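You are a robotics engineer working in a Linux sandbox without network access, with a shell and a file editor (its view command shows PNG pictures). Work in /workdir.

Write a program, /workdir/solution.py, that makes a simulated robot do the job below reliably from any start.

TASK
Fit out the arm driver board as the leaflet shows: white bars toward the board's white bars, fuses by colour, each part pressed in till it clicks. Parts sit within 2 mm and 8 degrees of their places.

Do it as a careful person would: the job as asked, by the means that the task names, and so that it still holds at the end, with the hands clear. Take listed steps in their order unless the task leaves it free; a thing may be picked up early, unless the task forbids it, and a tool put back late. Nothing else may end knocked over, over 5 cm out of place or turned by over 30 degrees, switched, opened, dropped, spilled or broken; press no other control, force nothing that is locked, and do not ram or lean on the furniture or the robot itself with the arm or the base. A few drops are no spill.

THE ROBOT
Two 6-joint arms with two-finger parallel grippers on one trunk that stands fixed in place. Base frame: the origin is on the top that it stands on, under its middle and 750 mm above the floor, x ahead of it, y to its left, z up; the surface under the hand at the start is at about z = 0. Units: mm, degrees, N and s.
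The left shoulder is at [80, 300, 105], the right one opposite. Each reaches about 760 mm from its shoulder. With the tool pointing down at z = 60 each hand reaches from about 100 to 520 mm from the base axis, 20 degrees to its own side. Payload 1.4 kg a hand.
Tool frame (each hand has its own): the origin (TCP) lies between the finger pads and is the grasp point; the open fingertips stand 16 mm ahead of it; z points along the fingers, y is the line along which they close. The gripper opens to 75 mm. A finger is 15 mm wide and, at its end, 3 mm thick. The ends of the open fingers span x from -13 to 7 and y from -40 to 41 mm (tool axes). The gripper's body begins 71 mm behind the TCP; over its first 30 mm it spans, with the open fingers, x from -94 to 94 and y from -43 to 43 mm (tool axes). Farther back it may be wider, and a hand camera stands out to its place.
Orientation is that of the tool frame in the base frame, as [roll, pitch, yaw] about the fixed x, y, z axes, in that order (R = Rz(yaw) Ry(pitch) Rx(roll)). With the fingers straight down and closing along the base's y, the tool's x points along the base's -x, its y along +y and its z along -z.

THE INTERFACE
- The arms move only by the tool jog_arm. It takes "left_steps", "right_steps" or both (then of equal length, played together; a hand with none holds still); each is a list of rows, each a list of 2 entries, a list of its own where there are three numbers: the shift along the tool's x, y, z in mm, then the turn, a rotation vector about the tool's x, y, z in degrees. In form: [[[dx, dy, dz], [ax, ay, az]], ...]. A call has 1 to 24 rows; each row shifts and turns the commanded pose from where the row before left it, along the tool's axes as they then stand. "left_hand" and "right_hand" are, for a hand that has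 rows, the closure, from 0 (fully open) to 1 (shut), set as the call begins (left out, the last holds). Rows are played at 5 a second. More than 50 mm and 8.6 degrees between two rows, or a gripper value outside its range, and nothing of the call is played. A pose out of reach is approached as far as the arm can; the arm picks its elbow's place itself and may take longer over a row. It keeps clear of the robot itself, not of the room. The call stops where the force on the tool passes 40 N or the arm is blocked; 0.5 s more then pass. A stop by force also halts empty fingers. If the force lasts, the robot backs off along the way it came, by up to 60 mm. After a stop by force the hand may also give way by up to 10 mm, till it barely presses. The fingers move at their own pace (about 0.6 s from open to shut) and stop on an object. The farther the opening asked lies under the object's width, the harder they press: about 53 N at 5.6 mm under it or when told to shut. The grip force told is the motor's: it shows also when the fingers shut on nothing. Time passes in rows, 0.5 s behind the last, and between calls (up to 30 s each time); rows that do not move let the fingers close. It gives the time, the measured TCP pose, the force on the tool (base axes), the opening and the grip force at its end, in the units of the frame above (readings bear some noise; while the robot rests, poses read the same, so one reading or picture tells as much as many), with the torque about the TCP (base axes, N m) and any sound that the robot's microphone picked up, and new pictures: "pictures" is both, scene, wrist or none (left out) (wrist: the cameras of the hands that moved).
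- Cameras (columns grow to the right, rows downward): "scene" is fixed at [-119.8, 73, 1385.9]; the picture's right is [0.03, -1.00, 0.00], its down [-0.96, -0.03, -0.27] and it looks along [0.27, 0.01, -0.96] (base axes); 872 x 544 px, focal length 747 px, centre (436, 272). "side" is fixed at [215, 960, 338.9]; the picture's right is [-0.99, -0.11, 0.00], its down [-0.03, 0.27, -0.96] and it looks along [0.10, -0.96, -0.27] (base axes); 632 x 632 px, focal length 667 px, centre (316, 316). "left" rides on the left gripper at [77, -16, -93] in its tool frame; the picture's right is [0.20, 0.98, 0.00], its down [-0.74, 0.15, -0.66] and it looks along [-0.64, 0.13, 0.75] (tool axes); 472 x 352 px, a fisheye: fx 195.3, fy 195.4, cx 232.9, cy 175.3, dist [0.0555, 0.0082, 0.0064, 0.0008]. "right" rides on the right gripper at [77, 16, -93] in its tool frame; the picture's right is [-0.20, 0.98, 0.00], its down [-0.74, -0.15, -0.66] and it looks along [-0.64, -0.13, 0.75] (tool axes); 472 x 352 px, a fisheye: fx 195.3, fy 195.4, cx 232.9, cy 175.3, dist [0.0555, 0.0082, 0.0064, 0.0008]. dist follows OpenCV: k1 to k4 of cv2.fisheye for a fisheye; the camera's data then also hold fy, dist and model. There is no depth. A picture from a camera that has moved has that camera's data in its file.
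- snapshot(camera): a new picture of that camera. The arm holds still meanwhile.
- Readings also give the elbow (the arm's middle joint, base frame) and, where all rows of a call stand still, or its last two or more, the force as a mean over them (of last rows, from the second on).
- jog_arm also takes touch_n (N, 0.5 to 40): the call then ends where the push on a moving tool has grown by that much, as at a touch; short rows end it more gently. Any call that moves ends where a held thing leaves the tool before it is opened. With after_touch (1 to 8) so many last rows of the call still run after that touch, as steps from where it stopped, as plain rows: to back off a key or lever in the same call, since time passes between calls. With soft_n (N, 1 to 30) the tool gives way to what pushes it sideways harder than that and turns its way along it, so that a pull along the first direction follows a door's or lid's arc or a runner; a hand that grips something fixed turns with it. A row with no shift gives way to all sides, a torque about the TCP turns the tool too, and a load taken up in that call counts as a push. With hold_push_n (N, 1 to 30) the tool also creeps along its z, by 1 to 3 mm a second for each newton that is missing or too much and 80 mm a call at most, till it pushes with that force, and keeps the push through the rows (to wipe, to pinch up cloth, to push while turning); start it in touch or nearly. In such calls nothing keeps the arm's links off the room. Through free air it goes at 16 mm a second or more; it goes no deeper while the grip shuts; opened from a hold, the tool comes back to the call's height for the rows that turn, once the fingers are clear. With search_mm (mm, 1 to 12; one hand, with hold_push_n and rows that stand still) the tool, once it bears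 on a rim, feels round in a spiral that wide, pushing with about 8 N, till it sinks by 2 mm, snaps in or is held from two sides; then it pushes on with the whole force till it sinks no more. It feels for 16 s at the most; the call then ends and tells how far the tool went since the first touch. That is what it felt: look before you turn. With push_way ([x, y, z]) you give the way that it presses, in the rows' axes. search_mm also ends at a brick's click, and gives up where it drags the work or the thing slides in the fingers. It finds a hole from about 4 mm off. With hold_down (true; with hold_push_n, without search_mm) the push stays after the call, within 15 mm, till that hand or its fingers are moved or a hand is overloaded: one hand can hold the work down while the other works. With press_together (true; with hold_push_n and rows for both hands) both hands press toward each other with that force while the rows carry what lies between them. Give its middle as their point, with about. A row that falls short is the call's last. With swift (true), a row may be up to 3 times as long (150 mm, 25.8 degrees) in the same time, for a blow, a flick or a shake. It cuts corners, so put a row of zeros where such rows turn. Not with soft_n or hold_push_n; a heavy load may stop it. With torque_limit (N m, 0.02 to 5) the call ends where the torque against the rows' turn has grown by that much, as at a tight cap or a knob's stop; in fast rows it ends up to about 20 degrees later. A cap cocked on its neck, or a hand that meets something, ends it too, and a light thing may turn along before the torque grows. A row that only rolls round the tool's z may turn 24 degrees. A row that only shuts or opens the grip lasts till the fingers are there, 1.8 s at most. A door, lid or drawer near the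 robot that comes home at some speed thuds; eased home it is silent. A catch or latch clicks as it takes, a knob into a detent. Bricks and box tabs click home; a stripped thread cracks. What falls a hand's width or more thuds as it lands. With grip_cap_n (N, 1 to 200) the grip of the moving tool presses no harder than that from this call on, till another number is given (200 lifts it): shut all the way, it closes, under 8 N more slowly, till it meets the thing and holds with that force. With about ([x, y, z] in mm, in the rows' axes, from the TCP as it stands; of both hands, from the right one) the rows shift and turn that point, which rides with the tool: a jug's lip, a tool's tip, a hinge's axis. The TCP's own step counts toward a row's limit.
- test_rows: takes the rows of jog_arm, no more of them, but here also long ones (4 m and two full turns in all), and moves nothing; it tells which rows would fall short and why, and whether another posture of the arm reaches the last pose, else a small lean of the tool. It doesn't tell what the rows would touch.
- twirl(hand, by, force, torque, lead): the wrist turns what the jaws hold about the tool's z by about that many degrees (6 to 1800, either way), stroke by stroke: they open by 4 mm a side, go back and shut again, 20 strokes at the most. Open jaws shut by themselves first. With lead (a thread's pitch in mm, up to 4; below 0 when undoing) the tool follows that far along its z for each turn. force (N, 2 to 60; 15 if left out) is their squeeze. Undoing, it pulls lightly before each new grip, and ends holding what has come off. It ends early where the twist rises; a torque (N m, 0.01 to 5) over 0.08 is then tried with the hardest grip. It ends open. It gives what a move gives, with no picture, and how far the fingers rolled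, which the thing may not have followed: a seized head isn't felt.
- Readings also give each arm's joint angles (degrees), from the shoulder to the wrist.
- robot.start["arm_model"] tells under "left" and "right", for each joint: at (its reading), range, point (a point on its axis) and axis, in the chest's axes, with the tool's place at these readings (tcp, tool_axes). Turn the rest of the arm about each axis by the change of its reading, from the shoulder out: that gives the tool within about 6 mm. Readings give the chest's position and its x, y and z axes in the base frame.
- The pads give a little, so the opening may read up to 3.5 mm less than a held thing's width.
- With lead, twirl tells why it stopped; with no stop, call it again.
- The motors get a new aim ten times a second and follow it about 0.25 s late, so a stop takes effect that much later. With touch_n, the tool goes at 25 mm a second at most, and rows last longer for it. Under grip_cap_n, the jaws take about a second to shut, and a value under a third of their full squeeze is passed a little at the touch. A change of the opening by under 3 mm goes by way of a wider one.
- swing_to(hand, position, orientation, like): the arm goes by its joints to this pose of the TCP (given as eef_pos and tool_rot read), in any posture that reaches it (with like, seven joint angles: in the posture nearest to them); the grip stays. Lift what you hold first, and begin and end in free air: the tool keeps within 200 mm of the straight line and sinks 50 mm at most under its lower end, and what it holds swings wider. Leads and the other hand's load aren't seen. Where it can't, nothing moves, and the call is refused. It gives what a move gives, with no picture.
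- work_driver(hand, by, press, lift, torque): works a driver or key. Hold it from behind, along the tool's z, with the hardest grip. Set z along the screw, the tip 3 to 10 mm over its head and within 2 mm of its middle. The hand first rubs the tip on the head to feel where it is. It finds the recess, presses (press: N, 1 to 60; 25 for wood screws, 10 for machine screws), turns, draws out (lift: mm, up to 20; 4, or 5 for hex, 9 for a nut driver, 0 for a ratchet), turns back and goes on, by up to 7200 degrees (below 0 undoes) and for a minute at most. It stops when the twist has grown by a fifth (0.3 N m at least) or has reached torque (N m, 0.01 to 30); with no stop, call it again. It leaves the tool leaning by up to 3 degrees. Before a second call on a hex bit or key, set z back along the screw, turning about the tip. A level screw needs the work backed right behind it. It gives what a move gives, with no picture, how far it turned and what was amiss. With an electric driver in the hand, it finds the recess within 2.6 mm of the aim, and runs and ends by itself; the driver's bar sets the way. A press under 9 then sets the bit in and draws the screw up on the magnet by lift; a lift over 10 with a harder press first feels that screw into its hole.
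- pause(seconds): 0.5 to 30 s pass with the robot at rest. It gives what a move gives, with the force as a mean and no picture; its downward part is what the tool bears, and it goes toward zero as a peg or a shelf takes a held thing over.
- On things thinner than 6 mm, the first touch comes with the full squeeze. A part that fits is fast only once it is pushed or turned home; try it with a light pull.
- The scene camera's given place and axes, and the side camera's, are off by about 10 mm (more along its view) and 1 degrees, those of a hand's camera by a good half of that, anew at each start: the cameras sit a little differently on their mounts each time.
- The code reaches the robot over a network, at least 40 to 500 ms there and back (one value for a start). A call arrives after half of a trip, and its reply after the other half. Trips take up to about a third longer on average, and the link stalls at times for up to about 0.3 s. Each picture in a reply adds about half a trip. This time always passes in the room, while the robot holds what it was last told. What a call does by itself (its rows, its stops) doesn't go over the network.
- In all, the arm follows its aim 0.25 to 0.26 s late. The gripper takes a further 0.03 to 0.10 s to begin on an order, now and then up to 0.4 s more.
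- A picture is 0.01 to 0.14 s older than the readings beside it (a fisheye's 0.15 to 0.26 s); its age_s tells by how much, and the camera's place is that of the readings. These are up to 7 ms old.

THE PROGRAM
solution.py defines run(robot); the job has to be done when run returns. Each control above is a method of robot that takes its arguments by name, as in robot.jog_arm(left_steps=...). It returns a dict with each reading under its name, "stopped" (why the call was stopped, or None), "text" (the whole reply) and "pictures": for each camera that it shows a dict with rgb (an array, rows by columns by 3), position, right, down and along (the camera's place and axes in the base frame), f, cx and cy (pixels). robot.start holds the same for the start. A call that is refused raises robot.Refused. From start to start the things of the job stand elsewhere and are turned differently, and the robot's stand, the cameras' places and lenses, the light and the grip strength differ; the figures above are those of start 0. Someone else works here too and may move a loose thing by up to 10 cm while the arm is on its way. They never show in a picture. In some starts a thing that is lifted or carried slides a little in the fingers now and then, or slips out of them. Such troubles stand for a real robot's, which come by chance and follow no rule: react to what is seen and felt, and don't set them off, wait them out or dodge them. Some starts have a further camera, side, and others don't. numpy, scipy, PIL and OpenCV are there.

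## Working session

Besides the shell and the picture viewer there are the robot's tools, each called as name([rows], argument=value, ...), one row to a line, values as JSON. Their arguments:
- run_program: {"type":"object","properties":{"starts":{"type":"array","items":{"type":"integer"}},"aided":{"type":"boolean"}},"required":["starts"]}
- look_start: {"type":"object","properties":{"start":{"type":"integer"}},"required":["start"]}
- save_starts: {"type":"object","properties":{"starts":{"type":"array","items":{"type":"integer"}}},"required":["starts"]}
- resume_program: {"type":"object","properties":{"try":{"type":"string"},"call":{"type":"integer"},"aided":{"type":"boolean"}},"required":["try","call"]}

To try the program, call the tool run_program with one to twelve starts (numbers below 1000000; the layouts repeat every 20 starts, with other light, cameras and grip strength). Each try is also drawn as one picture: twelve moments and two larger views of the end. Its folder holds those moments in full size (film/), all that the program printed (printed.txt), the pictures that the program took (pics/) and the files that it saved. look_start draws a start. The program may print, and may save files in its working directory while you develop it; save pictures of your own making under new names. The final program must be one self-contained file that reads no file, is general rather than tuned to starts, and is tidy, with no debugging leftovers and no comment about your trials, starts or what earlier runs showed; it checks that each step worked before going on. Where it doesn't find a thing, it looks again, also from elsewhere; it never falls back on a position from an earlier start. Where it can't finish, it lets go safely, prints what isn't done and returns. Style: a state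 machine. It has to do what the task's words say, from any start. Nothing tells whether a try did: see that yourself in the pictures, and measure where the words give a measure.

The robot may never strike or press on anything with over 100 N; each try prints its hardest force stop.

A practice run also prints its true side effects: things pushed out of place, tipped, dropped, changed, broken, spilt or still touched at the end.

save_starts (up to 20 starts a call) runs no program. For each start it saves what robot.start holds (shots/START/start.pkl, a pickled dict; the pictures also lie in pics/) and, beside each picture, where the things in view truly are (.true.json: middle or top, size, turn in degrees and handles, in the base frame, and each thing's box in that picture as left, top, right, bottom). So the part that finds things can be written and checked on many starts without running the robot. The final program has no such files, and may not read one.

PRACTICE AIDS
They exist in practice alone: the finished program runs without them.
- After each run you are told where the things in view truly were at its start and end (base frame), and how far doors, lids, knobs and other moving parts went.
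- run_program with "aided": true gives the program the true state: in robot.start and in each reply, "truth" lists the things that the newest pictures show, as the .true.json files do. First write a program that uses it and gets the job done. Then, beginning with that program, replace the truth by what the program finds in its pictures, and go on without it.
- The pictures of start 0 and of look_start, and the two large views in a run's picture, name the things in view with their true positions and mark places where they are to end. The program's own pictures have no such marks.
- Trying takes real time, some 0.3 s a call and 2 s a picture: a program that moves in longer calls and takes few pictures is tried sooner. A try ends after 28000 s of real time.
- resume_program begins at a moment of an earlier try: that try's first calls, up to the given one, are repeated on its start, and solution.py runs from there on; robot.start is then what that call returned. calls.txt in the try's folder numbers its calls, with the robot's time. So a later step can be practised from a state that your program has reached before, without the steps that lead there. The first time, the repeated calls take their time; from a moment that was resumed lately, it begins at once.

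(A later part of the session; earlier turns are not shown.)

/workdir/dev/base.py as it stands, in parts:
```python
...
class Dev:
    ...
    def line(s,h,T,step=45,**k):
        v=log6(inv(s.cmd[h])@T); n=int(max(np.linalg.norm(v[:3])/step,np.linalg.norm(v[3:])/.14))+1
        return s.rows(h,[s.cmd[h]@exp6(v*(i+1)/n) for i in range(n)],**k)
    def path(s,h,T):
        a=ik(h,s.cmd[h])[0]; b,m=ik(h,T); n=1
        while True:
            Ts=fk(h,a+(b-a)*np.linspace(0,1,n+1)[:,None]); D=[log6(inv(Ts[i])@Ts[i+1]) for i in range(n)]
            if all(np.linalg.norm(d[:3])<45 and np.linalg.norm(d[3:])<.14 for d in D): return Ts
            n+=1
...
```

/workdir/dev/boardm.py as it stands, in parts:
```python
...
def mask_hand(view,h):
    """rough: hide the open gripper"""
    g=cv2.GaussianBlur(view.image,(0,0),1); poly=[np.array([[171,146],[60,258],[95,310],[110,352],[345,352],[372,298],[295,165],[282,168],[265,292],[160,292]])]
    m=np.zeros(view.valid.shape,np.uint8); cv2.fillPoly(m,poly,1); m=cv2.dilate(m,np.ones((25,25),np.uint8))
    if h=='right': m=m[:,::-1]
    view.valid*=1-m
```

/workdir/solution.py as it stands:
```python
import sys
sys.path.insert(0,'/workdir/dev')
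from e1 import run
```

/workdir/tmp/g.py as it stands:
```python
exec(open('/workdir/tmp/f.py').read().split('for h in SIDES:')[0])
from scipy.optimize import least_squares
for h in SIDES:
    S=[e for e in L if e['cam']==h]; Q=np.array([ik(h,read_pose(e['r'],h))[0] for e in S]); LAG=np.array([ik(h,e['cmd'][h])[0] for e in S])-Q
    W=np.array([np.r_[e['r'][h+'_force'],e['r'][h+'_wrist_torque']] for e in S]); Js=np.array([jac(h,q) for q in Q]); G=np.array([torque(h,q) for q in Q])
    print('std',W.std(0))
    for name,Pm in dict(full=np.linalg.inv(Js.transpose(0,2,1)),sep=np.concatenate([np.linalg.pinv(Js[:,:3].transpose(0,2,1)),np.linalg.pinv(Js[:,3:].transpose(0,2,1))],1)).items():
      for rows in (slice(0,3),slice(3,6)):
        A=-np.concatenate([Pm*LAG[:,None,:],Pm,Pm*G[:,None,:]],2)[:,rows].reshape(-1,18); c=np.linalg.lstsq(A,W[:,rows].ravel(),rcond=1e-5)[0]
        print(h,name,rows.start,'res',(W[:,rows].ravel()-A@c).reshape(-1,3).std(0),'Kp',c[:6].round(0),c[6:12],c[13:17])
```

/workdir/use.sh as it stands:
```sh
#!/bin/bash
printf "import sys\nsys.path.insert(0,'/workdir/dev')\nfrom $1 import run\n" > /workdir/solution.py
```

```bash
mkdir -p /workdir/src; cd /workdir; cat > src/a_geometry.py <<'E'
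"""Fits out the arm driver board with its thirteen parts, in the leaflet's order.

Everything is seen with the hand cameras, by matching rendered models to the
pictures.  Units are mm and radians; poses are 4 x 4 matrices.
"""
import itertools
from dataclasses import dataclass, field

import cv2
import numpy as np
from scipy.spatial import ConvexHull
from scipy.spatial.transform import Rotation

DEG = np.pi / 180
SIDES = ("left", "right")


# ------------------------------------------------------------------ geometry

def rot(axis, angle):
    """Rotation matrices about a coordinate axis."""
    angle = np.asarray(angle, float)
    i, j = (axis + 1) % 3, (axis + 2) % 3
    R = np.zeros(angle.shape + (3, 3))
    R[..., axis, axis] = 1
    R[..., i, i] = R[..., j, j] = np.cos(angle)
    R[..., j, i] = np.sin(angle)
    R[..., i, j] = -R[..., j, i]
    return R


def pose(R=np.eye(3), p=(0, 0, 0)):
    R, p = np.asarray(R, float), np.asarray(p, float)
    T = np.zeros(np.broadcast_shapes(R.shape[:-2], p.shape[:-1]) + (4, 4))
    T[..., :3, :3], T[..., :3, 3], T[..., 3, 3] = R, p, 1
    return T


def shift(x=0.0, y=0.0, z=0.0):
    return pose(p=(x, y, z))


def flat_pose(x, y, yaw, z=0.0):
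    return pose(rot(2, yaw), np.stack(np.broadcast_arrays(x, y, z), -1))


def yaw_of(T):
    return np.arctan2(T[..., 1, 0], T[..., 0, 0])


def inv(T):
    R = np.swapaxes(T[..., :3, :3], -1, -2)
    return pose(R, -(R @ T[..., :3, 3:])[..., 0])


def apply(T, points):
    """Points (n x 3) carried by one pose or by each of many."""
    return np.asarray(points, float) @ np.swapaxes(T[..., :3, :3], -1, -2) + T[..., None, :3, 3]


def exp6(v):
    """Pose from a shift and a rotation vector."""
    v = np.asarray(v, float)
    R = Rotation.from_rotvec(v[..., 3:].reshape(-1, 3)).as_matrix()
    return pose(R.reshape(v.shape[:-1] + (3, 3)), v[..., :3])


def log6(T):
    turn = Rotation.from_matrix(T[..., :3, :3].reshape(-1, 3, 3)).as_rotvec()
    return np.concatenate([T[..., :3, 3], turn.reshape(T.shape[:-2] + (3,))], -1)


def gap_between(A, B):
    """Distance and angle between two poses."""
    v = log6(inv(A) @ B)
    return np.linalg.norm(v[..., :3], axis=-1), np.linalg.norm(v[..., 3:], axis=-1)


def blend(A, B, shares):
    """Poses on the straight way from A to B."""
    return A @ exp6(np.multiply.outer(shares, log6(inv(A) @ B)))


def spread(mm, degrees):
    """Standard deviations of a pose."""
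    return np.r_[np.broadcast_to(mm, 3), np.broadcast_to(degrees, 3) * DEG]


# ---------------------------------------------------------------- kinematics

ARM_FOOT = {"left": (60, 300, 0), "right": (60, -300, 0)}
JOINT_AXES = (2, 1, 1, 1, 0, 2)
JOINT_STEPS = ((0, 0, 105), (20, 0, 0), (0, 0, 264), (245, 0, 60), (0, 0, -74), (0, 0, 0))
JOINT_RANGE = DEG * np.array([(-148, 148), (-88, 118), (-88, 85), (-178, -2), (-88, 88), (-118, 118)])
LINK_MASSES = ((1, 1.2, (0, 0, 132)), (2, 1.0, (120, 0, 55)), (3, 0.46, (50, 0, -55)),
               (4, 0.35, (0, 0, -5)), (5, 0.65, (-5, 0, -85)))
DOWN = np.diag([-1.0, 1.0, -1.0])
WRIST_IN_TOOL = np.array([-44, 0, -166.3])


def links(side, q):
    """Nominal frames of the six joints and of the tool."""
    q = np.asarray(q, float)
    frames = [pose(p=ARM_FOOT[side])]
    for j in range(6):
        frames.append(frames[-1] @ pose(rot(JOINT_AXES[j], q[..., j]), JOINT_STEPS[j]))
    return frames[1:] + [frames[-1] @ pose(DOWN, WRIST_IN_TOOL)]


def forward(side, q):
    return links(side, q)[-1]


def inverse(side, T):
    """Joint angles for nominal tool poses, and the margin to the end of their range."""
    R = T[..., :3, :3]
    wrist = T[..., :3, 3] + R @ WRIST_IN_TOOL - ARM_FOOT[side]
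    q1 = np.arctan2(wrist[..., 1], wrist[..., 0])
    M = rot(2, -q1) @ R @ DOWN
    pitch = np.arctan2(M[..., 0, 2], M[..., 2, 2])
    q5 = -np.arcsin(np.clip(M[..., 1, 2], -1, 1))
    q6 = np.arctan2(M[..., 1, 0], M[..., 1, 1])
    out = np.hypot(wrist[..., 0], wrist[..., 1]) - 20 + 74 * np.sin(pitch)
    up = wrist[..., 2] - 105 + 74 * np.cos(pitch)
    span, upper, fore = np.hypot(out, up), 264, np.hypot(245, 60)
    bend = np.arccos(np.clip((span ** 2 + upper ** 2 - fore ** 2) / (2 * span * upper), -1, 1))
    q2 = np.arctan2(out, up) - bend
    q23 = np.arctan2(60, 245) - np.arctan2(up - upper * np.cos(q2), out - upper * np.sin(q2))
    q = np.stack([q1, q2, q23 - q2, pitch - q23, q5, q6], -1)
    margin = np.minimum(q - JOINT_RANGE[:, 0], JOINT_RANGE[:, 1] - q).min(-1)
    return q, np.minimum(margin, (upper + fore - span) / 200)


def gravity_load(q):
    """Rough torque of the arm's own weight on each joint, in N m."""
    frames = links("left", q)
    load = np.zeros(np.shape(q))
    for link, mass, centre in LINK_MASSES:
        point = apply(frames[link], [centre])[..., 0, :]
        for j in range(link + 1):
            lever, axis = point - frames[j][..., :3, 3], frames[j][..., :3, JOINT_AXES[j]]
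            load[..., j] += mass * 0.00981 * (lever[..., 0] * axis[..., 1] - lever[..., 1] * axis[..., 0])
    return load


def tool_pose(p, yaw=0.0, pitch=0.0, roll=0.0):
    """Tool at p; with all angles at zero it points down, the camera toward the robot."""
    return pose(rot(2, yaw) @ rot(1, pitch) @ rot(0, roll) @ DOWN, p)

E
cat > src/b_vision.py <<'E'

# ----------------------------------------------------------- render and match

def box(material, x, y, z):
    return material, np.array(list(itertools.product(x, y, z)), float)


def block(material, x, y, length, width, z0, z1):
    return box(material, (x - length / 2, x + length / 2), (y - width / 2, y + width / 2), (z0, z1))


def disc(material, x, y, radius, z0, z1):
    angles = (np.arange(8) + 0.5) * np.pi / 4
    return material, np.array([(x + radius * np.cos(a), y + radius * np.sin(a), z) for a in angles for z in (z0, z1)])


def hull_planes(corners):
    planes = ConvexHull(corners).equations
    return planes[np.unique(planes.round(4) + 0.0, axis=0, return_index=True)[1]]


class Model:
    """Convex solids.  Faces of one material that look the same way form a region of one colour."""

    def __init__(self, solids):
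        self.regions, self.spans, self.starts = [], [], []
        planes, ids, points = [], [], []
        for material, corners in solids:
            faces, size = hull_planes(corners), np.ptp(corners, axis=0)
            self.spans.append((len(planes), len(planes) + len(faces)))
            for face in faces:
                axis = int(np.abs(face[:3]).argmax())
                region = (material, axis, 1 if face[axis] > 0 else -1)
                if size.min() < 0.35:
                    region = (material, int(size.argmin()), 1)
                if region not in self.regions:
                    self.regions.append(region)
                planes.append(face)
                ids.append(self.regions.index(region))
            if size.max() > 45:  # long edges bend in a fisheye picture
                i, j = np.triu_indices(len(corners), 1)
                corners = np.vstack([corners] + [corners[i] * t + corners[j] * (1 - t) for t in (0.2, 0.4, 0.6, 0.8)])
            self.starts.append(sum(map(len, points)))
            points.append(corners)
        self.planes, self.ids, self.points = np.array(planes), np.array(ids), np.vstack(points)
        self.paint = np.array([PAINT[name.split(":")[0]] for name, _, _ in self.regions]) / 255
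        self.facing = np.array([sign * np.eye(3)[axis] for _, axis, sign in self.regions])

    def colours(self, T):
        """The colour to expect of each region under light from above."""
        return self.paint * (0.72 + 0.28 * self.facing @ T[2, :3])[:, None]


class View:
    """A fisheye picture and the pose of its camera."""

    BLUR = 0.85

    def __init__(self, picture, T):
        self.image, self.T = picture["rgb"].astype(np.float32) / 255, T
        self.focal = np.array([picture["f"], picture["fy"]])
        self.centre = np.array([picture["cx"], picture["cy"]])
        self.angles = np.linspace(0, 2.2, 600)
        self.radii = self.angles * np.polyval(list(picture["dist"][::-1]) + [1], self.angles ** 2)
        height, width = self.image.shape[:2]
        self.size = np.array([width, height])
        u, v = np.meshgrid(np.arange(width), np.arange(height))
        self.valid = (np.hypot(u - width / 2, v - height / 2) < width / 2 - 8).astype(np.float32)

    def project(self, points):
        """Pixels of points given in the camera's frame."""
        r = np.hypot(points[..., 0], points[..., 1]) + 1e-9
        radius = np.interp(np.arctan2(r, points[..., 2]), self.angles, self.radii)
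        return points[..., :2] * (radius / r)[..., None] * self.focal + self.centre

    def pixels(self, points):
        """Pixels of points given in the world."""
        return self.project((points - self.T[:3, 3]) @ self.T[:3, :3])

    def rays(self, u, v):
        x, y = (u - self.centre[0]) / self.focal[0], (v - self.centre[1]) / self.focal[1]
        r = np.hypot(x, y) + 1e-9
        angle = np.interp(r, self.radii, self.angles)
        return np.stack([x * np.sin(angle) / r, y * np.sin(angle) / r, np.cos(angle)])

    def sample(self, points, image=None):
        """Colours at a grid of world points, and where they are valid."""
        at = self.pixels(points).astype(np.float32)
        source = self.image if image is None else image
        return cv2.remap(source, at, None, cv2.INTER_LINEAR), cv2.remap(self.valid, at, None, cv2.INTER_LINEAR) > 0.99

    def share_seen(self, points):
        return self.sample(points[None])[1].mean()


def smooth(image, sigma):
    size = 2 * int(2.6 * sigma + 0.5) + 1
    return cv2.GaussianBlur(image, (size, size), sigma, borderType=cv2.BORDER_REPLICATE).reshape(image.shape)


def fill(image, known):
    """Spreads the known pixels into the rest."""
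    weight = known.astype(np.float32)[..., None] + 1e-9
    both = np.concatenate([image * weight, weight], -1)
    total = both + both.mean((0, 1)) * 1e-5
    for k, sigma in enumerate((1.2, 3, 8)):
        total += smooth(both, sigma) * 0.03 ** (k + 1)
    return total[..., :3] / total[..., 3:]


class Patch:
    """The part of a view around some world points, in cells of `step` pixels with 2 x 2 rays each."""

    FINE = 2

    def __init__(self, view, points, margin, step=1):
        at = view.pixels(points)
        low = np.clip(at.min(0) - margin, 0, view.size - 4 * step).astype(int)
        high = np.clip(at.max(0) + margin, low + 4 * step, view.size).astype(int)
        self.view, self.step, self.low = view, step, low
        self.width, self.height = width, height = (high - low) // step
        cut = np.s_[low[1]:low[1] + height * step, low[0]:low[0] + width * step]
        self.image = cv2.resize(view.image[cut], (width, height), interpolation=cv2.INTER_AREA)
        self.valid = cv2.resize(view.valid[cut], (width, height), interpolation=cv2.INTER_AREA)
        self.blur = view.BLUR / step
        if step > 1:
            self.image, self.blur = smooth(self.image, 0.7), np.hypot(self.blur, 0.7)
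        j, i = np.meshgrid(np.arange(width * self.FINE), np.arange(height * self.FINE))
        self.cell = i // self.FINE * width + j // self.FINE
        u = low[0] - 0.5 + (j + (i * 0.382 + 0.2) % 1) * step / self.FINE
        v = low[1] - 0.5 + (i + (j * 0.382 + 0.7) % 1) * step / self.FINE
        self.rays = view.rays(u, v).astype(np.float32)
        self.set_scenery(())

    def set_scenery(self, scenery):
        """Renders the (model, pose) pairs that stay put while another model is matched."""
        self.near, self.label = np.zeros(self.cell.shape, np.float32), np.zeros(self.cell.shape, np.int32)
        self.colours = np.zeros((1, 3))
        for model, T in scenery:
            self.cast(model, T, self.near, self.label, len(self.colours))
            self.colours = np.vstack([self.colours, model.colours(T)])

    def cast(self, model, T, near, label, first):
        """Draws region numbers from `first` on into label, and inverse distances into near."""
        T = inv(self.view.T) @ T
        normals = model.planes[:, :3] @ T[:3, :3].T
        offsets = normals @ T[:3, 3] - model.planes[:, 3]
        scaled = (normals / np.where(abs(offsets) < 1e-6, 1e-6, offsets)[:, None]).astype(np.float32)
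        at = (self.view.project(apply(T, model.points)) - self.low + 0.5) * self.FINE / self.step
        lows = np.clip(np.minimum.reduceat(at, model.starts) - 2, 0, near.shape[::-1]).astype(int).tolist()
        highs = np.clip(np.maximum.reduceat(at, model.starts) + 3, 0, near.shape[::-1]).astype(int).tolist()
        for (a, b), (x0, y0), (x1, y1) in zip(model.spans, lows, highs):
            if x1 <= x0 or y1 <= y0:
                continue
            front = offsets[a:b] < 0
            if not front.any():
                continue
            rays = self.rays[:, y0:y1, x0:x1].reshape(3, -1)
            entries = scaled[a:b][front] @ rays
            entry = entries.min(0)
            hit = np.flatnonzero((entry > near[y0:y1, x0:x1].ravel()) & (entry > (scaled[a:b][~front] @ rays).max(0)))
            y, x = np.divmod(hit, x1 - x0)
            near[y + y0, x + x0] = entry[hit]
            label[y + y0, x + x0] = first + model.ids[a:b][front][entries[:, hit].argmin(0)]


class Match:
    """How well a model at pose T explains a patch, with the colours of its regions left free."""

    def __init__(self, patch, model, T, stiffness=1.0):
        self.patch, self.model, self.T = patch, model, T
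        self.noise, self.band = (0.06, 3) if patch.step == 1 else (0.1, 5)
        self.near, label = patch.near.copy(), patch.label.copy()
        patch.cast(model, T, self.near, label, len(patch.colours))
        expected = np.vstack([patch.colours, model.colours(T)])
        present = np.bincount(label.ravel(), minlength=len(expected)) > 0
        present[0] = True
        self.used = np.flatnonzero(present)
        self.label = (np.cumsum(present) - 1)[label]
        self.own = self.used >= len(patch.colours)
        count = len(self.used)
        shares = np.bincount((patch.cell * count + self.label).ravel(), minlength=patch.valid.size * count)
        shares = smooth(shares.astype(np.float32).reshape(patch.height, patch.width, -1) / patch.FINE ** 2, patch.blur)
        self.cover = shares[..., self.own].sum(-1)
        self.area = (self.cover * patch.valid).sum()
        bare = (shares[..., 0] > 0.97) & (patch.valid > 0.9)
        if patch.step == 1 or not bare.any():
            self.ground = fill(patch.image, bare)
        else:
            self.ground = np.broadcast_to(np.median(patch.image[bare], 0), patch.image.shape)
        seen = (patch.image - shares[..., :1] * self.ground).reshape(-1, 3)
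        shares, valid = shares[..., 1:].reshape(len(seen), -1), patch.valid.ravel()
        self.expected, weight = expected[self.used[1:]], valid
        for _ in range(2):
            weighted = shares * weight[:, None]
            self.colours = np.linalg.solve(weighted.T @ shares + stiffness * np.eye(count - 1),
                                           weighted.T @ seen + stiffness * self.expected).astype(np.float32)
            rest = seen - shares @ self.colours
            weight = valid / (1 + (rest ** 2).sum(1) / (3 * self.noise) ** 2)
        self.areas, self.rest = valid @ shares, rest.reshape(patch.image.shape)
        self.trust = weight.reshape(patch.height, patch.width, 1)
        self.detail = self.high_pass(self.rest)
        error = (self.detail ** 2).sum(-1).ravel() / self.noise ** 2
        self.weight, self.cost = valid / (1 + error), valid @ np.log1p(error)

    def high_pass(self, image):
        """Takes out slow changes of light, such as shadows and sheen."""
        return image - smooth(image * self.trust, self.band) / (smooth(self.trust, self.band) + 1e-4)

    def slopes(self):
        """Change of the picture with a step of the pose in the model's own frame."""
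        patch = self.patch
        T = inv(patch.view.T) @ self.T
        label, near, cell, width = self.label.ravel(), self.near.ravel(), patch.cell.ravel(), self.label.shape[1]
        table, ground = np.vstack([(0, 0, 0), self.colours]).astype(np.float32), self.ground.reshape(-1, 3)
        slopes = np.zeros(patch.valid.size * 18)
        for axis, stride in enumerate((1, width)):
            a = np.flatnonzero(label[:-stride] != label[stride:])
            a = a[a % width < width - 1]
            front = np.where(near[a] > near[a + stride], a, a + stride)
            a, front = a[self.own[label[front]]], front[self.own[label[front]]]
            b = a + stride
            points = (patch.rays.reshape(3, -1)[:, front] / near[front]).T.astype(float)
            at = patch.view.project(points + 0.01 * np.vstack([(0, 0, 0), T[:3, :3].T])[:, None])[..., axis]
            flow = (at[1:] - at[0]).T * 100 / (patch.step * patch.FINE)
            flow = np.hstack([flow, np.cross(apply(inv(T), points), flow)])
            before, after = (np.where(label[i, None] == 0, ground[cell[i]], table[label[i]]) for i in (a, b))
            change = ((before - after)[:, :, None] * flow[:, None, :]).ravel() / 2
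            for i in (a, b):
                slopes += np.bincount((cell[i][:, None] * 18 + np.arange(18)).ravel(), change, slopes.size)
        slopes = slopes.astype(np.float32).reshape(patch.height, patch.width, 18)
        return self.high_pass(smooth(slopes, patch.blur)).reshape(-1, 6)

    def normal_equations(self):
        slopes = self.slopes()
        weighted = slopes * np.repeat(self.weight, 3)[:, None] / self.noise ** 2
        return (weighted.T @ slopes).astype(float), (weighted.T @ self.detail.ravel()).astype(float)


def fit(view, model, T, sigma, levels=((2, 5), (1, 5)), scenery=(), stiffness=1.0):
    """Moves a model from T until it matches the view, coarse to fine.  Returns the last Match."""
    start, prior = T, np.diag(1 / sigma ** 2)
    for step, rounds in levels:
        patch = Patch(view, apply(T, model.points), 7 * step, step)
        patch.set_scenery(scenery)
        for _ in range(rounds):
            match = Match(patch, model, T, stiffness)
            match.information, pull = match.normal_equations()
            move = np.linalg.solve(match.information + prior, pull + prior @ log6(inv(T) @ start))
            T = T @ exp6(1.3 * move)
            if move @ match.information @ move < 0.3:
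                break
    match.T = T
    return match

E
cat > src/c_models.py <<'E'

# -------------------------------------------------------------------- models

PAINT = dict(plate=(130, 130, 140), pcb=(15, 100, 60), white=(225, 220, 210), socket=(35, 42, 62), slot=(8, 10, 14),
             red=(200, 40, 50), blue=(50, 115, 200), yellow=(235, 195, 50), green=(70, 170, 90), shade=(50, 55, 45),
             text=(120, 160, 140), steel=(190, 195, 205), brass=(170, 140, 50), purple=(85, 35, 130),
             alu=(190, 195, 210), black=(25, 25, 28), orange=(215, 120, 35), glass=(40, 55, 80), navy=(25, 60, 130),
             finger=(25, 24, 24), pink=(210, 140, 150), tray=(200, 195, 200), grey=(120, 125, 130))
PCB_TOP = 13.0
DRIVER_X, RELAY_X, FUSE_X, PLUG_X = (-66, -22, 22, 66), (43, 78), (-72, -42, -12), (26.1, 66.1)


def board_solids():
    """The bare board: x along its long side, y toward the row of drivers."""
    solids = [block("plate", 0, 0, 200, 150, 0, 5.5), block("pcb", 0, 0, 186, 136.4, PCB_TOP - 1.6, PCB_TOP)]

    def stand(material, x, y, length, width, top):
        solids.append(block(material, x, y, length, width, PCB_TOP, top))

    def mark(material, x, y, length, width, z=PCB_TOP):
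        solids.append(block(material, x, y, length, width, z, z + 0.1))

    for x, lettering in zip(DRIVER_X, (18, 14, 23, 21)):
        stand("socket:driver", x, 41.24, 26.7, 32, 21.4)
        mark("white", x, 20.8, 25.3, 3.5)
        mark("text", x, 61.9, lettering, 4.5)
        for side in (-1, 1):
            mark("slot", x + side * 10.55, 41.24, 2.9, 28.7, 21.4)
    stand("socket", -56, -5.6, 51.7, 23.7, 21.4)
    mark("white", -86.3, -5.6, 3.5, 22.5)
    stand("socket", 3, -5.6, 24.6, 27.8, 21.4)
    mark("white", 3, -24.2, 23.4, 3.5)
    for side in (-1, 1):
        mark("slot", -56, -5.6 + side * 9.05, 48.2, 2.9, 21.4)
        mark("slot", 3, -5.6 + side * 11.1, 21.1, 2.9, 21.4)
    for x in RELAY_X:
        stand("socket", x, -5.6, 23.6, 16.8, 23.8)
        mark("white", x - 16.1, -5.6, 3.5, 14.7)
        mark("text", x, 7.3, 9, 4.5)
        mark("slot", x - 6.7, -5.6, 3.1, 8, 23.8)
        mark("slot", x + 5.4, -5.6, 8.9, 3.1, 23.8)
    for x in PLUG_X:
        mark("white", x, -58.2, 22.3, 3.5)
        mark("shade", x, -47.6, 20, 8.5)
        for side in (-1, 1):
            stand("green", x + side * 11, -47.6, 1.9, 11.8, 23.3)
            stand("green", x, -47.6 + side * 5.08, 20, 1.63, 23.3)
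    for x, colour in zip(FUSE_X, ("red", "blue", "yellow")):
        stand(colour, x, -47.6, 22.1, 9.1, 23.3)
        mark("text", x, -38.8, 14, 4.5)
        for side in (-1, 1):
            mark("shade:" + colour, x + side * 4.6, -47.6, 7.2, 2.7, 23.3)
    for x, y in [*itertools.product((-88, 88), (-62.9, 62.9)), (0, 18.3)]:
        solids.append(disc("steel", x, y, 1.9, PCB_TOP, 14.7))
    return solids


# Sections of a finger: z, the two ends in x, the inner face, the outer face at the low and at the high x.
FINGER = ((13.8, -6.0, 5.85, 0, 2, 2.75), (-7.2, -24.4, 5.4, 0.3, 5, 6.5), (-24, -40.5, 5.9, 1.8, 8, 11.7),
          (-39, -57.8, 5.6, 2.5, 13, 18.6), (-55, -88, 7.7, 2.7, 17, 22.1))


def finger_solids(gap):
    return [(f"finger:{side}{k}",
             np.array([(x, side * (gap / 2 + y), z) for z, low, high, inner, thin, thick in FINGER[k:k + 2]
                       for x, y in ((low, inner), (high, inner), (high, thick), (low, thin))]))
            for side in (-1, 1) for k in range(len(FINGER) - 1)]


BOARD = Model(board_solids())

E
cat > src/d_arm.py <<'E'

# --------------------------------------------------------------- calibration

class Calibration:
    """Where the hand cameras truly are, learnt from the sight of things that lie flat on the table.

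    An arm's errors are its foot's pose, joint offsets, the camera's mount, play and sag under load.
    """

    SIGMA = np.r_[spread((12, 12, 8), (1.2, 1.2, 2)), DEG * np.array([1, 1.5, 2, 3, 2, 3]), spread(3, 0.5),
                  np.full(6, 0.1 * DEG), DEG * np.array([0.01, 0.06, 0.06, 0.3, 0.3, 0.01])]
    WOBBLE = spread(0.35, 0.12)

    def __init__(self, mounts):
        self.mounts = mounts
        self.errors = {side: np.zeros(30) for side in SIDES}
        self.places = np.zeros((0, 3))
        self.sights = []

    @staticmethod
    def joint_errors(errors, way, load):
        return errors[..., 6:12] - errors[..., 18:24] * way + errors[..., 24:30] * load

    @staticmethod
    def foot(side, errors):
        return pose(p=ARM_FOOT[side]) @ exp6(errors[..., :6]) @ inv(pose(p=ARM_FOOT[side]))

    def camera(self, side, q, way=0.0, errors=None):
        """True pose of a camera at joint readings q, reached by moving each joint the given way."""
        errors = self.errors[side] if errors is None else errors
        flange = forward(side, q + self.joint_errors(errors, way, gravity_load(q)))
        return self.foot(side, errors) @ flange @ self.mounts[side] @ exp6(errors[..., 12:18])

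    def readings(self, side, camera, way=0.0):
        """The inverse of camera(), with the margin to the end of the joints' range."""
        errors = self.errors[side]
        flange = inv(self.foot(side, errors)) @ camera @ inv(self.mounts[side] @ exp6(errors[12:18]))
        true, margin = inverse(side, flange)
        q = true - self.joint_errors(errors, way, gravity_load(true))
        return q, np.minimum(margin, inverse(side, forward(side, q))[1])

    def new_place(self, T):
        self.places = np.vstack([self.places, (T[0, 3], T[1, 3], yaw_of(T))])
        return len(self.places) - 1

    def place(self, index):
        return flat_pose(*self.places[index])

    def add(self, view, index, match):
        """Notes that a view shows the thing at place `index` as matched."""
        covariance = 4 * np.linalg.inv(match.information + np.diag(spread(50, 20) ** -2)) + np.diag(self.WOBBLE ** 2)
        whiten = np.linalg.cholesky(np.linalg.inv(covariance)).T
        self.sights.append((view.side, view.q, view.way, index, inv(view.T) @ match.T, whiten))

    def solve(self, rounds=3):
        """Adjusts errors and places to all sights.  Returns each sight's misfit, in standard deviations."""
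        size, tiny = 60 + self.places.size, 1e-3
        misfits = np.zeros(len(self.sights))
        for _ in range(rounds):
            scale = np.r_[self.SIGMA, self.SIGMA, np.tile((300, 300, 1.0), len(self.places))]
            normal, pull = np.eye(size), np.zeros(size)
            for k, side in enumerate(SIDES):
                pull[30 * k:30 * k + 30] = -self.errors[side] / self.SIGMA
                chosen = [i for i, sight in enumerate(self.sights) if sight[0] == side]
                if not chosen:
                    continue
                _, q, way, index, seen, whiten = map(np.array, zip(*(self.sights[i] for i in chosen)))
                nudges = np.vstack([np.zeros(33), np.diag(np.r_[self.SIGMA, 300, 300, 1.0]) * tiny])[:, None]
                cameras = self.camera(side, q, way, self.errors[side] + nudges[..., :30])
                places = flat_pose(*np.moveaxis(self.places[index] + nudges[..., 30:], -1, 0))
                rest = np.einsum("nij,knj->nik", whiten, log6(inv(places) @ cameras @ seen))
                misfits[chosen] = np.linalg.norm(rest[..., 0], axis=1) / np.sqrt(6)
                for r, place, misfit in zip(rest, index, misfits[chosen]):
                    columns = np.r_[30 * k + np.arange(30), 60 + 3 * place + np.arange(3)]
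                    slopes, weight = (r[:, 1:] - r[:, :1]) / tiny, 1 / (1 + (misfit / 2) ** 2)
                    normal[np.ix_(columns, columns)] += weight * slopes.T @ slopes
                    pull[columns] -= weight * slopes.T @ r[:, 0]
            move = np.linalg.solve(normal, pull) * scale
            for k, side in enumerate(SIDES):
                self.errors[side] = self.errors[side] + move[30 * k:30 * k + 30]
            self.places = self.places + move[60:].reshape(-1, 3)
        return misfits


class Lag:
    """How far each joint comes to rest short of its command, by load and direction; a Kalman filter."""

    def __init__(self):
        self.state = DEG * np.array([(0, 0, 0.35, 0, 0, 0), (0, 0, 0.1, 0.13, 0, 0), (-0.45, 0, 0.3, 0.12, 0, 0),
                                     (0.2, 0, 0.35, 0.4, 0, 0), (0, 0, 0.5, 0.6, 0, 0), (0, 0, 0.65, 0, 0, 0)])
        self.covariance = np.tile(np.diag((DEG * np.array([0.3, 0.08, 0.2, 0.06, 0.1, 0.1])) ** 2), (6, 1, 1))

    @staticmethod
    def features(q, way):
        load = gravity_load(q)
        return np.stack([np.ones_like(load), load, way, way * abs(load), way > 0, way < 0], -1)

    def expect(self, q, way):
        return (self.features(q, way) * self.state).sum(-1)

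    def learn(self, q, way, lag, slid, travel):
        """Takes in the lag of the joints that were sliding at the end of a free move."""
        keep = np.exp(-travel / (25 * DEG))
        fade = np.diag([1, 1, 1, 1, keep, keep])
        self.state = self.state @ fade
        self.covariance = fade @ self.covariance @ fade + (np.eye(6) - fade ** 2) * (0.12 * DEG) ** 2
        features = self.features(q, way)
        for j in np.flatnonzero(slid):
            spreads = self.covariance[j] @ features[j]
            gain = spreads / (features[j] @ spreads + (0.07 * DEG) ** 2)
            self.state[j] += gain * np.clip(lag[j] - features[j] @ self.state[j], -DEG, DEG)
            self.covariance[j] -= np.outer(gain, spreads)


# -------------------------------------------------------------------- motion

class Stopped(Exception):
    """A move ended early, on a force or a block."""


def read_pose(reply, side):
    R = Rotation.from_euler("xyz", reply[side + "_tool_rot"], degrees=True).as_matrix()
    return pose(R, reply[side + "_eef_pos"])


def given_mount(reply, side):
    picture = reply["pictures"][side]
    R = Rotation.from_matrix(np.array([picture["right"], picture["down"], picture["along"]]).T).as_matrix()
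    return inv(read_pose(reply, side)) @ pose(R, picture["position"])


class Arm:
    """One arm with its hand.  All poses in and out are true ones, by the calibration."""

    OPEN = 75.0

    def __init__(self, robot, side, calibration):
        self.robot, self.side, self.calibration = robot, side, calibration
        self.mount = calibration.mounts[side]
        self.lag, self.way, self.push = Lag(), np.zeros(6), np.zeros(6)
        self.note(robot.start)
        self.command = self.q
        self.sounds = []

    def note(self, reply):
        self.reply, self.gap = reply, reply[self.side + "_finger_gap"]
        self.q = inverse(self.side, read_pose(reply, self.side))[0]

    @property
    def T(self):
        return self.tool(self.q, self.way)

    def tool(self, q, way=0.0):
        return self.calibration.camera(self.side, q, way) @ inv(self.mount)

    def joints(self, T, way=0.0):
        return self.calibration.readings(self.side, T @ self.mount, way)

    def resync(self):
        """Gives the arm an absolute command, as the last one is unknown at the start and after a stop."""
        command = self.q + self.lag.expect(self.q, np.zeros(6))
        T = forward(self.side, command)
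        self.note(self.robot.swing_to(hand=self.side, position=T[:3, 3].tolist(),
                                      orientation=Rotation.from_matrix(T[:3, :3]).as_euler("xyz", True).tolist()))
        self.command, self.push = command, np.zeros(6)

    def send(self, commands, gap=None, **options):
        """Plays commanded joint angles as rows of jog_arm."""
        waypoints = [self.command]
        for command in commands:
            distance, angle = gap_between(*forward(self.side, np.array([waypoints[-1], command])))
            count = int(max(distance / 48, angle / (8.3 * DEG))) + 1
            waypoints += list(np.linspace(waypoints[-1], command, count + (count > 1) + 1)[1:])
        poses = forward(self.side, np.array(waypoints))
        rows = [[step[:3].tolist(), (step[3:] / DEG).tolist()] for step in log6(inv(poses[:-1]) @ poses[1:])]
        if gap is not None:
            options[self.side + "_hand"] = float(np.clip(1 - gap / self.OPEN, 0, 1))
        pictures = options.pop("pictures", "none")
        for first in range(0, len(rows), 24):
            self.note(self.robot.jog_arm(**{self.side + "_steps": rows[first:first + 24]}, **options,
                                         pictures=pictures if first + 24 >= len(rows) else "none"))
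            if self.reply["stopped"]:
                raise Stopped(self.reply["stopped"])
        self.command = waypoints[-1]

    def follow(self, path, free=True, still=1, **options):
        """Moves through joint readings, leading each joint by its lag.  Returns a View if one is asked for."""
        start, turned, pushes = self.q, self.q.copy(), []
        for q in path:
            moving = abs(q - turned) > np.where(np.sign(q - turned) == self.push, 0, 0.06 * DEG)
            self.push = np.where(moving, np.sign(q - turned), self.push)
            turned = np.where(moving, q, turned)
            pushes.append(self.push)
        commands = list(path + self.lag.expect(np.array(path), np.array(pushes)))
        self.send(commands + commands[-1:] * still, **options)
        trail = np.vstack([start, path[:-1]]) if len(path) > 1 else start[None]
        slid = ((self.q - trail) * self.push).max(0) > 0.25 * DEG
        self.way = np.where(slid, self.push, np.clip(self.way + (self.q - start) / (0.15 * DEG), -1, 1))
        if free:
            self.lag.learn(self.q, self.push, self.command - self.q, slid, abs(self.q - start).max())
        return self.view() if "pictures" in options else None

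    def arc(self, start, end):
        """Joint readings on the straight way between two others, a row apart."""
        poses = forward(self.side, np.linspace(start, end, 9))
        distance, angle = gap_between(poses[:-1], poses[1:])
        return np.linspace(start, end, int(8 * max(distance.max() / 42, angle.max() / (7 * DEG))) + 2)[1:]

    def swing(self, T, **options):
        return self.follow(self.arc(self.q, self.joints(T)[0]), **options)

    def slide(self, T, step=15.0, **options):
        """Moves the tool along a straight line."""
        start = self.T
        distance, angle = gap_between(start, T)
        count = int(max(distance / step, angle / (6 * DEG))) + 1
        poses = blend(start, T, np.arange(1, count + 1) / count)
        way = np.sign(self.joints(T)[0] - self.joints(start)[0])
        return self.follow(self.joints(poses, way)[0], **options)

    def stay(self, rows=1, **options):
        self.send([self.command] * rows, **options)
        return self.view() if "pictures" in options else None

    def view(self):
        """The picture of the last reply, with the gripper's body masked out."""
        view = View(self.reply["pictures"][self.side], self.calibration.camera(self.side, self.q, self.way))
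        view.side, view.q, view.way, view.gap = self.side, self.q, self.way, self.gap
        return view

E
cat > build.sh <<'E'
#!/bin/bash
cd /workdir; cat src/*.py > dev/sol.py
E
chmod +x build.sh; ./build.sh; export OMP_NUM_THREADS=1 OPENBLAS_NUM_THREADS=1; cat > tmp/c1.py <<'E'
import sys,pickle,time; sys.path.insert(0,'/workdir/dev')
from sol import *
from boardm import mask_hand
np.set_printoptions(precision=2,suppress=True,linewidth=160)
L=[e for e in pickle.load(open('/workdir/runs/004_start0/log.pkl','rb')) if e['tag']=='board' and e['cam'] in SIDES]
st=pickle.load(open('/workdir/shots/0/start.pkl','rb'))
cal=Calibration({s:given_mount(st,s) for s in SIDES}); k=cal.new_place(flat_pose(333,114,14*DEG)); prev={}
for n,e in enumerate(L[:16]+L[45:61]):
    h=e['cam']; q=inverse(h,read_pose(e['r'],h))[0]; way=np.sign(q-prev.get(h,q)); prev[h]=q
    v=View(e['pic'],cal.camera(h,q,way)); v.side,v.q,v.way=h,q,way; mask_hand(v,h); t=time.time()
    B=cal.place(k); m=fit(v,BOARD,B,spread(30,15),((6,10),(3,8),(2,4),(1,4)),stiffness=3); t1=time.time()
    ok=m.cost/m.area<1.3
    if ok: cal.add(v,k,m)
    mis=cal.solve() if cal.sights else [0]
    print(h,'cost %.2f area %d'%(m.cost/m.area,m.area),log6(inv(B)@m.T)/spread(1,1),'%.2f %.2f'%(t1-t,time.time()-t1),'mis %.2f'%mis[-1])
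print(mis,cal.places)
for s in SIDES: print((cal.errors[s]/np.r_[spread(1,1),[DEG]*6,spread(1,1),[DEG]*12]).reshape(5,6))
E
python tmp/c1.py
```

```text
left cost 0.51 area 25782 [ -5.02 -14.53  12.79  -2.48  -2.16  -2.61] 0.43 0.00 mis 0.02
left cost 0.83 area 4373 [ 0.17  3.23  4.06 -0.78 -0.17  0.1 ] 0.23 0.00 mis 0.14
left cost 0.82 area 14782 [-0.8  -0.28 -1.4   0.92 -0.27  0.24] 0.24 0.00 mis 0.97
left cost 0.69 area 7201 [ 0.89  7.5  -3.33 -0.06  0.14  0.06] 0.22 0.00 mis 1.74
left cost 0.34 area 12883 [-0.47  1.02 -0.59  1.26 -0.15  0.03] 0.24 0.00 mis 1.83
left cost 0.74 area 11204 [ 1.39  0.23  0.82 -0.52  0.09 -0.18] 0.25 0.00 mis 0.96
left cost 0.63 area 26959 [1.11 1.25 0.8  0.45 0.11 0.3 ] 0.46 0.00 mis 1.51
left cost 0.45 area 17035 [-0.12  1.19  0.89  0.6  -0.24  0.19] 0.30 0.01 mis 1.22
left cost 0.75 area 19042 [ 1.21  0.46 -0.06  0.2  -0.35 -0.05] 0.32 0.01 mis 0.86
left cost 0.78 area 14887 [ 0.87  1.39  0.53  0.08 -0.15 -0.32] 0.26 0.01 mis 1.33
left cost 0.94 area 12891 [-0.35  0.09  0.97  0.44 -0.06  0.23] 0.23 0.01 mis 1.25
left cost 0.79 area 6052 [ 0.55 -1.2  -0.1  -0.12 -0.01 -0.09] 0.21 0.01 mis 0.85
left cost 0.66 area 20873 [ 0.3   0.4  -0.33 -0.16 -0.02  0.01] 0.34 0.01 mis 0.66
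left cost 0.66 area 10919 [ 1.01 -1.06  0.6  -0.64 -0.29  0.  ] 0.21 0.01 mis 1.78
left cost 0.71 area 11417 [ 0.23  0.12 -0.34  0.62 -0.43  0.19] 0.21 0.01 mis 1.28
left cost 0.73 area 22091 [-0.48  0.01  1.11  0.31  0.36 -0.14] 0.44 0.01 mis 1.77
right cost 0.79 area 7451 [  8.06 -22.73 -18.78  -0.12   7.25  -3.13] 0.20 0.01 mis 1.21
right cost 0.67 area 15520 [ 2.37 -5.08 -0.39 -1.57 -0.46 -0.76] 0.25 0.01 mis 0.69
right cost 1.00 area 12356 [ 0.67  0.75 10.4   0.61 -0.84 -1.04] 0.28 0.01 mis 2.08
right cost 0.70 area 7543 [-1.86 -3.42 -2.23 -0.19  0.13  0.11] 0.22 0.01 mis 1.41
right cost 0.80 area 11718 [ 0.29  0.91 -0.94  0.31  0.02 -0.04] 0.23 0.01 mis 0.61
right cost 0.74 area 7250 [-1.64 -0.45 -1.4  -0.27  0.03  0.46] 0.20 0.01 mis 1.07
right cost 0.79 area 10095 [-0.58 -1.97 -1.05 -0.5  -0.14 -0.4 ] 0.22 0.01 mis 1.45
right cost 1.12 area 19060 [-0.27 -0.11  1.37 -0.51  0.45 -0.65] 0.33 0.01 mis 2.33
right cost 0.90 area 19033 [-0.27  0.29  1.48 -0.47  0.13  0.09] 0.35 0.01 mis 1.74
right cost 0.78 area 16758 [-0.01 -0.25  0.06  0.3  -0.1  -0.13] 0.28 0.01 mis 0.81
right cost 0.55 area 13335 [ 1.13  0.54 -0.86  0.32 -0.07 -0.05] 0.26 0.01 mis 1.30
right cost 0.71 area 6428 [-1.    0.2  -1.07  0.59 -0.33  0.05] 0.22 0.01 mis 1.24
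right cost 0.64 area 10039 [ 0.62 -0.82 -0.02 -0.07  0.39  0.05] 0.23 0.01 mis 1.08
right cost 1.00 area 9786 [ 0.25 -0.73  0.12 -0.1  -0.01  0.14] 0.23 0.01 mis 0.80
right cost 0.63 area 13177 [ 0.2  -0.18 -0.01  0.63 -0.01 -0.02] 0.30 0.01 mis 1.35
right cost 1.12 area 6573 [-0.32 -0.6  -0.12 -0.14  0.05  0.33] 0.19 0.01 mis 0.96
[1.63 2.47 0.47 2.5  1.36 1.6  1.02 1.75 0.62 1.06 1.27 0.68 0.71 1.9  1.27 1.76 3.47 1.26 1.15 1.66 0.83 0.89 1.5  2.02 1.92 0.52 1.3  0.97 1.1  0.75 1.3
 0.96] [[330.56 118.99   0.26]]
[[ 7.82 -1.93 -7.87  0.54 -0.34  1.45]
 [ 0.36 -0.75  0.03  3.72  0.04  1.73]
 [ 0.23  1.29  7.59  0.24 -0.15 -0.25]
 [ 0.14  0.05  0.05  0.02  0.05  0.06]
 [ 0.    0.08 -0.    0.32 -0.11 -0.  ]]
[[-7.82  1.93 -6.13 -0.97 -0.68  0.82]
 [ 0.21 -1.11 -1.26 -3.01  0.79  4.95]
 [ 2.13 -0.32 -3.24  0.33  0.25 -0.14]
 [ 0.14  0.03  0.    0.07  0.1   0.08]
 [ 0.    0.07  0.07  0.26  0.76 -0.  ]]
```

```bash
cd /workdir; cat > dev/aid.py <<'E'
from sol import *
import pickle, time
np.set_printoptions(precision=2,suppress=True,linewidth=170)
D6=lambda T:log6(T)/spread(1,1)
HANDP=np.array([[x,y,z] for x in(-94,0) for y in(-50,50) for z in(-57,-100)]+[[x,y,16] for x in(-13,7) for y in(-40,40)]+[[94,y,-85] for y in(-32,32)]+[[-70,y,-40] for y in (-60,60)])
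def mask_body(view,fingers=True):
    poly=[np.array([[171,146],[60,258],[95,310],[110,352],[345,352],[372,298],[295,165],[282,168],[265,292],[160,292]])] if fingers else [np.array([[40,262],[95,352],[400,352],[400,262]])]
    m=np.zeros(view.valid.shape,np.uint8); cv2.fillPoly(m,poly,1)
    if fingers: m=cv2.dilate(m,np.ones((25,25),np.uint8))
    if view.side=='right': m=m[:,::-1]
    view.valid=view.valid*(1-m)
class Rob:
    """records truth and replies"""
    def __init__(s,robot): s.robot=robot; s.start=robot.start; s.Refused=robot.Refused; s.truth={}; s.take(robot.start)
    def take(s,r):
        s.last=r.get('truth') or []
        for t in s.last: s.truth[(t['name'],)]=t
    def __getattr__(s,name):
        def call(**k):
            r=getattr(s.robot,name)(**k); s.take(r)
            for key in r:
                if not any(key.endswith(x) for x in ('stopped','text','time_s','eef_pos','tool_rot','force','torque','gap','angles','elbow','position','axes','pictures','truth')) and 'allow' not in key: print('   !',key,':',str(r[key])[:200])
            if r.get('stopped'): print('   ! stopped',r['stopped'])
            return r
        return call
class Aid:
    def __init__(s,robot):
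        s.robot=Rob(robot); s.things=list(robot.start['truth']); s.log=[]
        s.cal=Calibration({h:given_mount(robot.start,h) for h in SIDES}); s.arms={h:Arm(s.robot,h,s.cal) for h in SIDES}
        s.k=s.cal.new_place(s.true_board()); s.rng=np.random.default_rng(0); s.fing={h:[] for h in SIDES}
        for a in s.arms.values(): a.resync()
    def true_board(s):
        t=s.robot.truth[('arm driver board',)]; return flat_pose(t['centre'][0],t['centre'][1],t['yaw']*DEG)
    def B(s): return s.cal.place(s.k)
    def gauge(s): return s.B()@inv(s.true_board())
    def keep(s,a,tag,cam=None):
        pic=a.reply['pictures'][a.side] if cam is None else s.robot.snapshot(camera=cam)['pictures'][cam]
        s.log.append(dict(side=a.side,cam=cam,tag=tag,pic=pic,q=a.q,way=a.way,gap=a.gap,T=a.T,C=s.cal.camera(a.side,a.q,a.way),truth=s.robot.last,B=s.B(),gauge=s.gauge()))
    def save(s): pickle.dump((s.log,s.cal,{h:a.mount for h,a in s.arms.items()}),open('log.pkl','wb'))
    def safe(s,a,T,low=55):
        q,m=a.joints(T)
        if m<.05: return False
        P=apply(a.tool(a.arc(a.q,q)),HANDP); W=links(a.side,q)[4][:3,3]
        return P[...,2].min()>min(low,apply(a.T,HANDP)[:,2].min()-2) and P[-1,:,2].min()>low and (P[...,0]-.3*P[...,2]).max()<490 and np.hypot(P[...,0],P[...,1]).min()>110 and W[0]<470 and W[1]*(1 if a.side=='left' else -1)>-140
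    def look_pose(s,a,p,far=(0,1e9),low=55,span=(160,170,170),aim=.8):
        for i in range(20000):
            r=s.rng; T=tool_pose(p*[1,1,0]+[r.uniform(-span[0],110),r.uniform(-span[1],span[1]),r.uniform(50,span[2])],r.uniform(-150,150)*DEG,r.uniform(-45,45)*DEG,r.uniform(-30,30)*DEG)
            v=apply(inv(T@a.mount),[p])[0]; d=np.linalg.norm(v)
            if v[2]<aim*d or v[1]>-.02*d or not far[0]<d<far[1]: continue
            if s.safe(a,T,low): return T
    def see_board(s,a,v,scenery=()):
        mask_body(v); B=s.B(); m=fit(v,BOARD,B,spread(30,15),((6,10),(3,8),(2,4),(1,4)),stiffness=3); e=D6(inv(B)@m.T)
        if m.cost/m.area<1.4: s.cal.add(v,s.k,m); s.cal.solve()
        return m,e
    def calibrate(s,h,n=8):
        a=s.arms[h]
        for i in range(n):
            v=a.swing(s.look_pose(a,s.B()[:3,3],low=85 if i<2 else 55),still=2,pictures='wrist'); s.keep(a,'board'); m,e=s.see_board(a,v)
            v=a.view(); mask_body(v,False); v.T=np.eye(4); f=fit(v,Model(finger_solids(a.gap)),inv(s.cal.mounts[h]),spread(6,.7),((2,6),(1,6))); s.fing[h].append(log6(s.cal.mounts[h]@f.T))
            print(h,'cost %.2f'%(m.cost/m.area),e,'fingers',s.fing[h][-1]/spread(1,1))
        a.mount=inv(exp6(np.median(s.fing[h],0)))@s.cal.mounts[h]
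    def park(s,h):
        a=s.arms[h]; g=1 if h=='left' else -1
        a.swing(tool_pose([300,300*g,170],0,-20*DEG)); a.swing(tool_pose([250,500*g,170],50*g*DEG,-20*DEG))
    def thing(s,name,near=None):
        c=[t for t in s.things if name in t['name']]
        t=min(c,key=lambda t:np.hypot(*(np.array(t['centre'][:2])-near))) if near is not None else c[0]
        return s.gauge()@flat_pose(t['centre'][0],t['centre'][1],t['yaw']*DEG,t['centre'][2])
E
cat > dev/e2.py <<'E'
from aid import *
def show(s,a,cam,C,tag,off):
    c=apply(C,[[0,0,150]])[0]
    for d in [(1,0,0),(1,0,-.9),(1,.7,-.5),(1,.5,.7),(0,0,1),(.1,1,.9),(-1,0,.1),(-1,-.6,.6),(1,-.8,.1)]:
        d=np.array(d,float)/np.linalg.norm(d); R0=Rotation.align_vectors([-C[:3,2]],[d])[0].as_matrix()
        Ts=pose(Rotation.from_rotvec(np.outer(np.arange(36)*10*DEG,C[:3,2])).as_matrix()@R0,c)@shift(0,0,-off)
        q,m=a.joints(Ts); sc=np.minimum(m,.3)-.05*abs(q-a.q).sum(1); i=np.argmax(np.where(m>.04,sc,-9))
        if m[i]<.04: continue
        a.swing(Ts[i],still=2,pictures='wrist'); s.keep(a,tag+' hand'); s.keep(a,tag,cam)
def run(robot):
    s=Aid(robot); P=robot.start['pictures']
    cams={k:pose(Rotation.from_matrix(np.array([P[k]['right'],P[k]['down'],P[k]['along']]).T).as_matrix(),P[k]['position']) for k in('scene','side')}
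    s.park('right')
    for h,cam,jobs in (('left','side',[('driver module',(311,299),0,27),('processor',None,90,12),('display',None,0,17)]),('right','scene',[('orange relay',(191,-355),90,25),('terminal',(326,-397),90,22),('red fuse',None,0,4)])):
        a=s.arms[h]; s.calibrate(h); g=1 if h=='left' else -1
        a.swing(tool_pose([300,300*g,170],0,-20*DEG))
        tray=s.thing('modules tray' if h=='left' else 'relays tray')[:3,3]
        for i in range(6):
            a.swing(s.look_pose(a,tray,low=60),still=2,pictures='wrist'); s.keep(a,'tray')
        for name,near,turn,z in jobs:
            T=s.thing(name,near); p=T[:3,3]
            for i in range(5):
                a.swing(s.look_pose(a,p,far=(0,175),low=48,span=(110,110,110)),still=2,pictures='wrist'); s.keep(a,name+' table')
            z=z if 'fuse' not in name else 4+1+14
            if 'fuse' not in name: z=z+4
            opts=[tool_pose([p[0],p[1],z],yaw_of(T)+(turn+90+k)*DEG) for k in(0,180)]
            G=max(opts,key=lambda G:a.joints(G)[1]); print(name,'margin',a.joints(G)[1])
            up=shift(0,0,70)@G
            a.slide(shift(0,0,40)@a.T,step=40) if a.joints(shift(0,0,40)@a.T)[1]>.05 else None
            a.swing(up); a.slide(shift(0,0,25)@G,still=2,pictures='wrist',gap=50); s.keep(a,name+' above'); a.slide(G,step=5,still=2,pictures='wrist'); s.keep(a,name+' around'); print('  at',D6(inv(G)@a.T),a.reply[h+'_force'])
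            a.stay(3,gap=0,grip_cap_n=20,pictures='wrist'); s.keep(a,name+' shut'); print('  gap',a.gap,a.reply[h+'_gripper_force'])
            a.slide(up,still=2,pictures='wrist'); s.keep(a,name+' lifted')
            via=tool_pose([230,560*g,200],55*g*DEG,-35*DEG); a.swing(via)
            show(s,a,cam,cams[cam],name,8); a.swing(via); a.swing(up); a.slide(shift(0,0,1.5)@G,step=8); a.stay(2,gap=50); a.slide(up); a.stay(1,gap=75); s.save()
        s.park(h)
    s.save()
E
./use.sh e2
```

```text
(no output)
```

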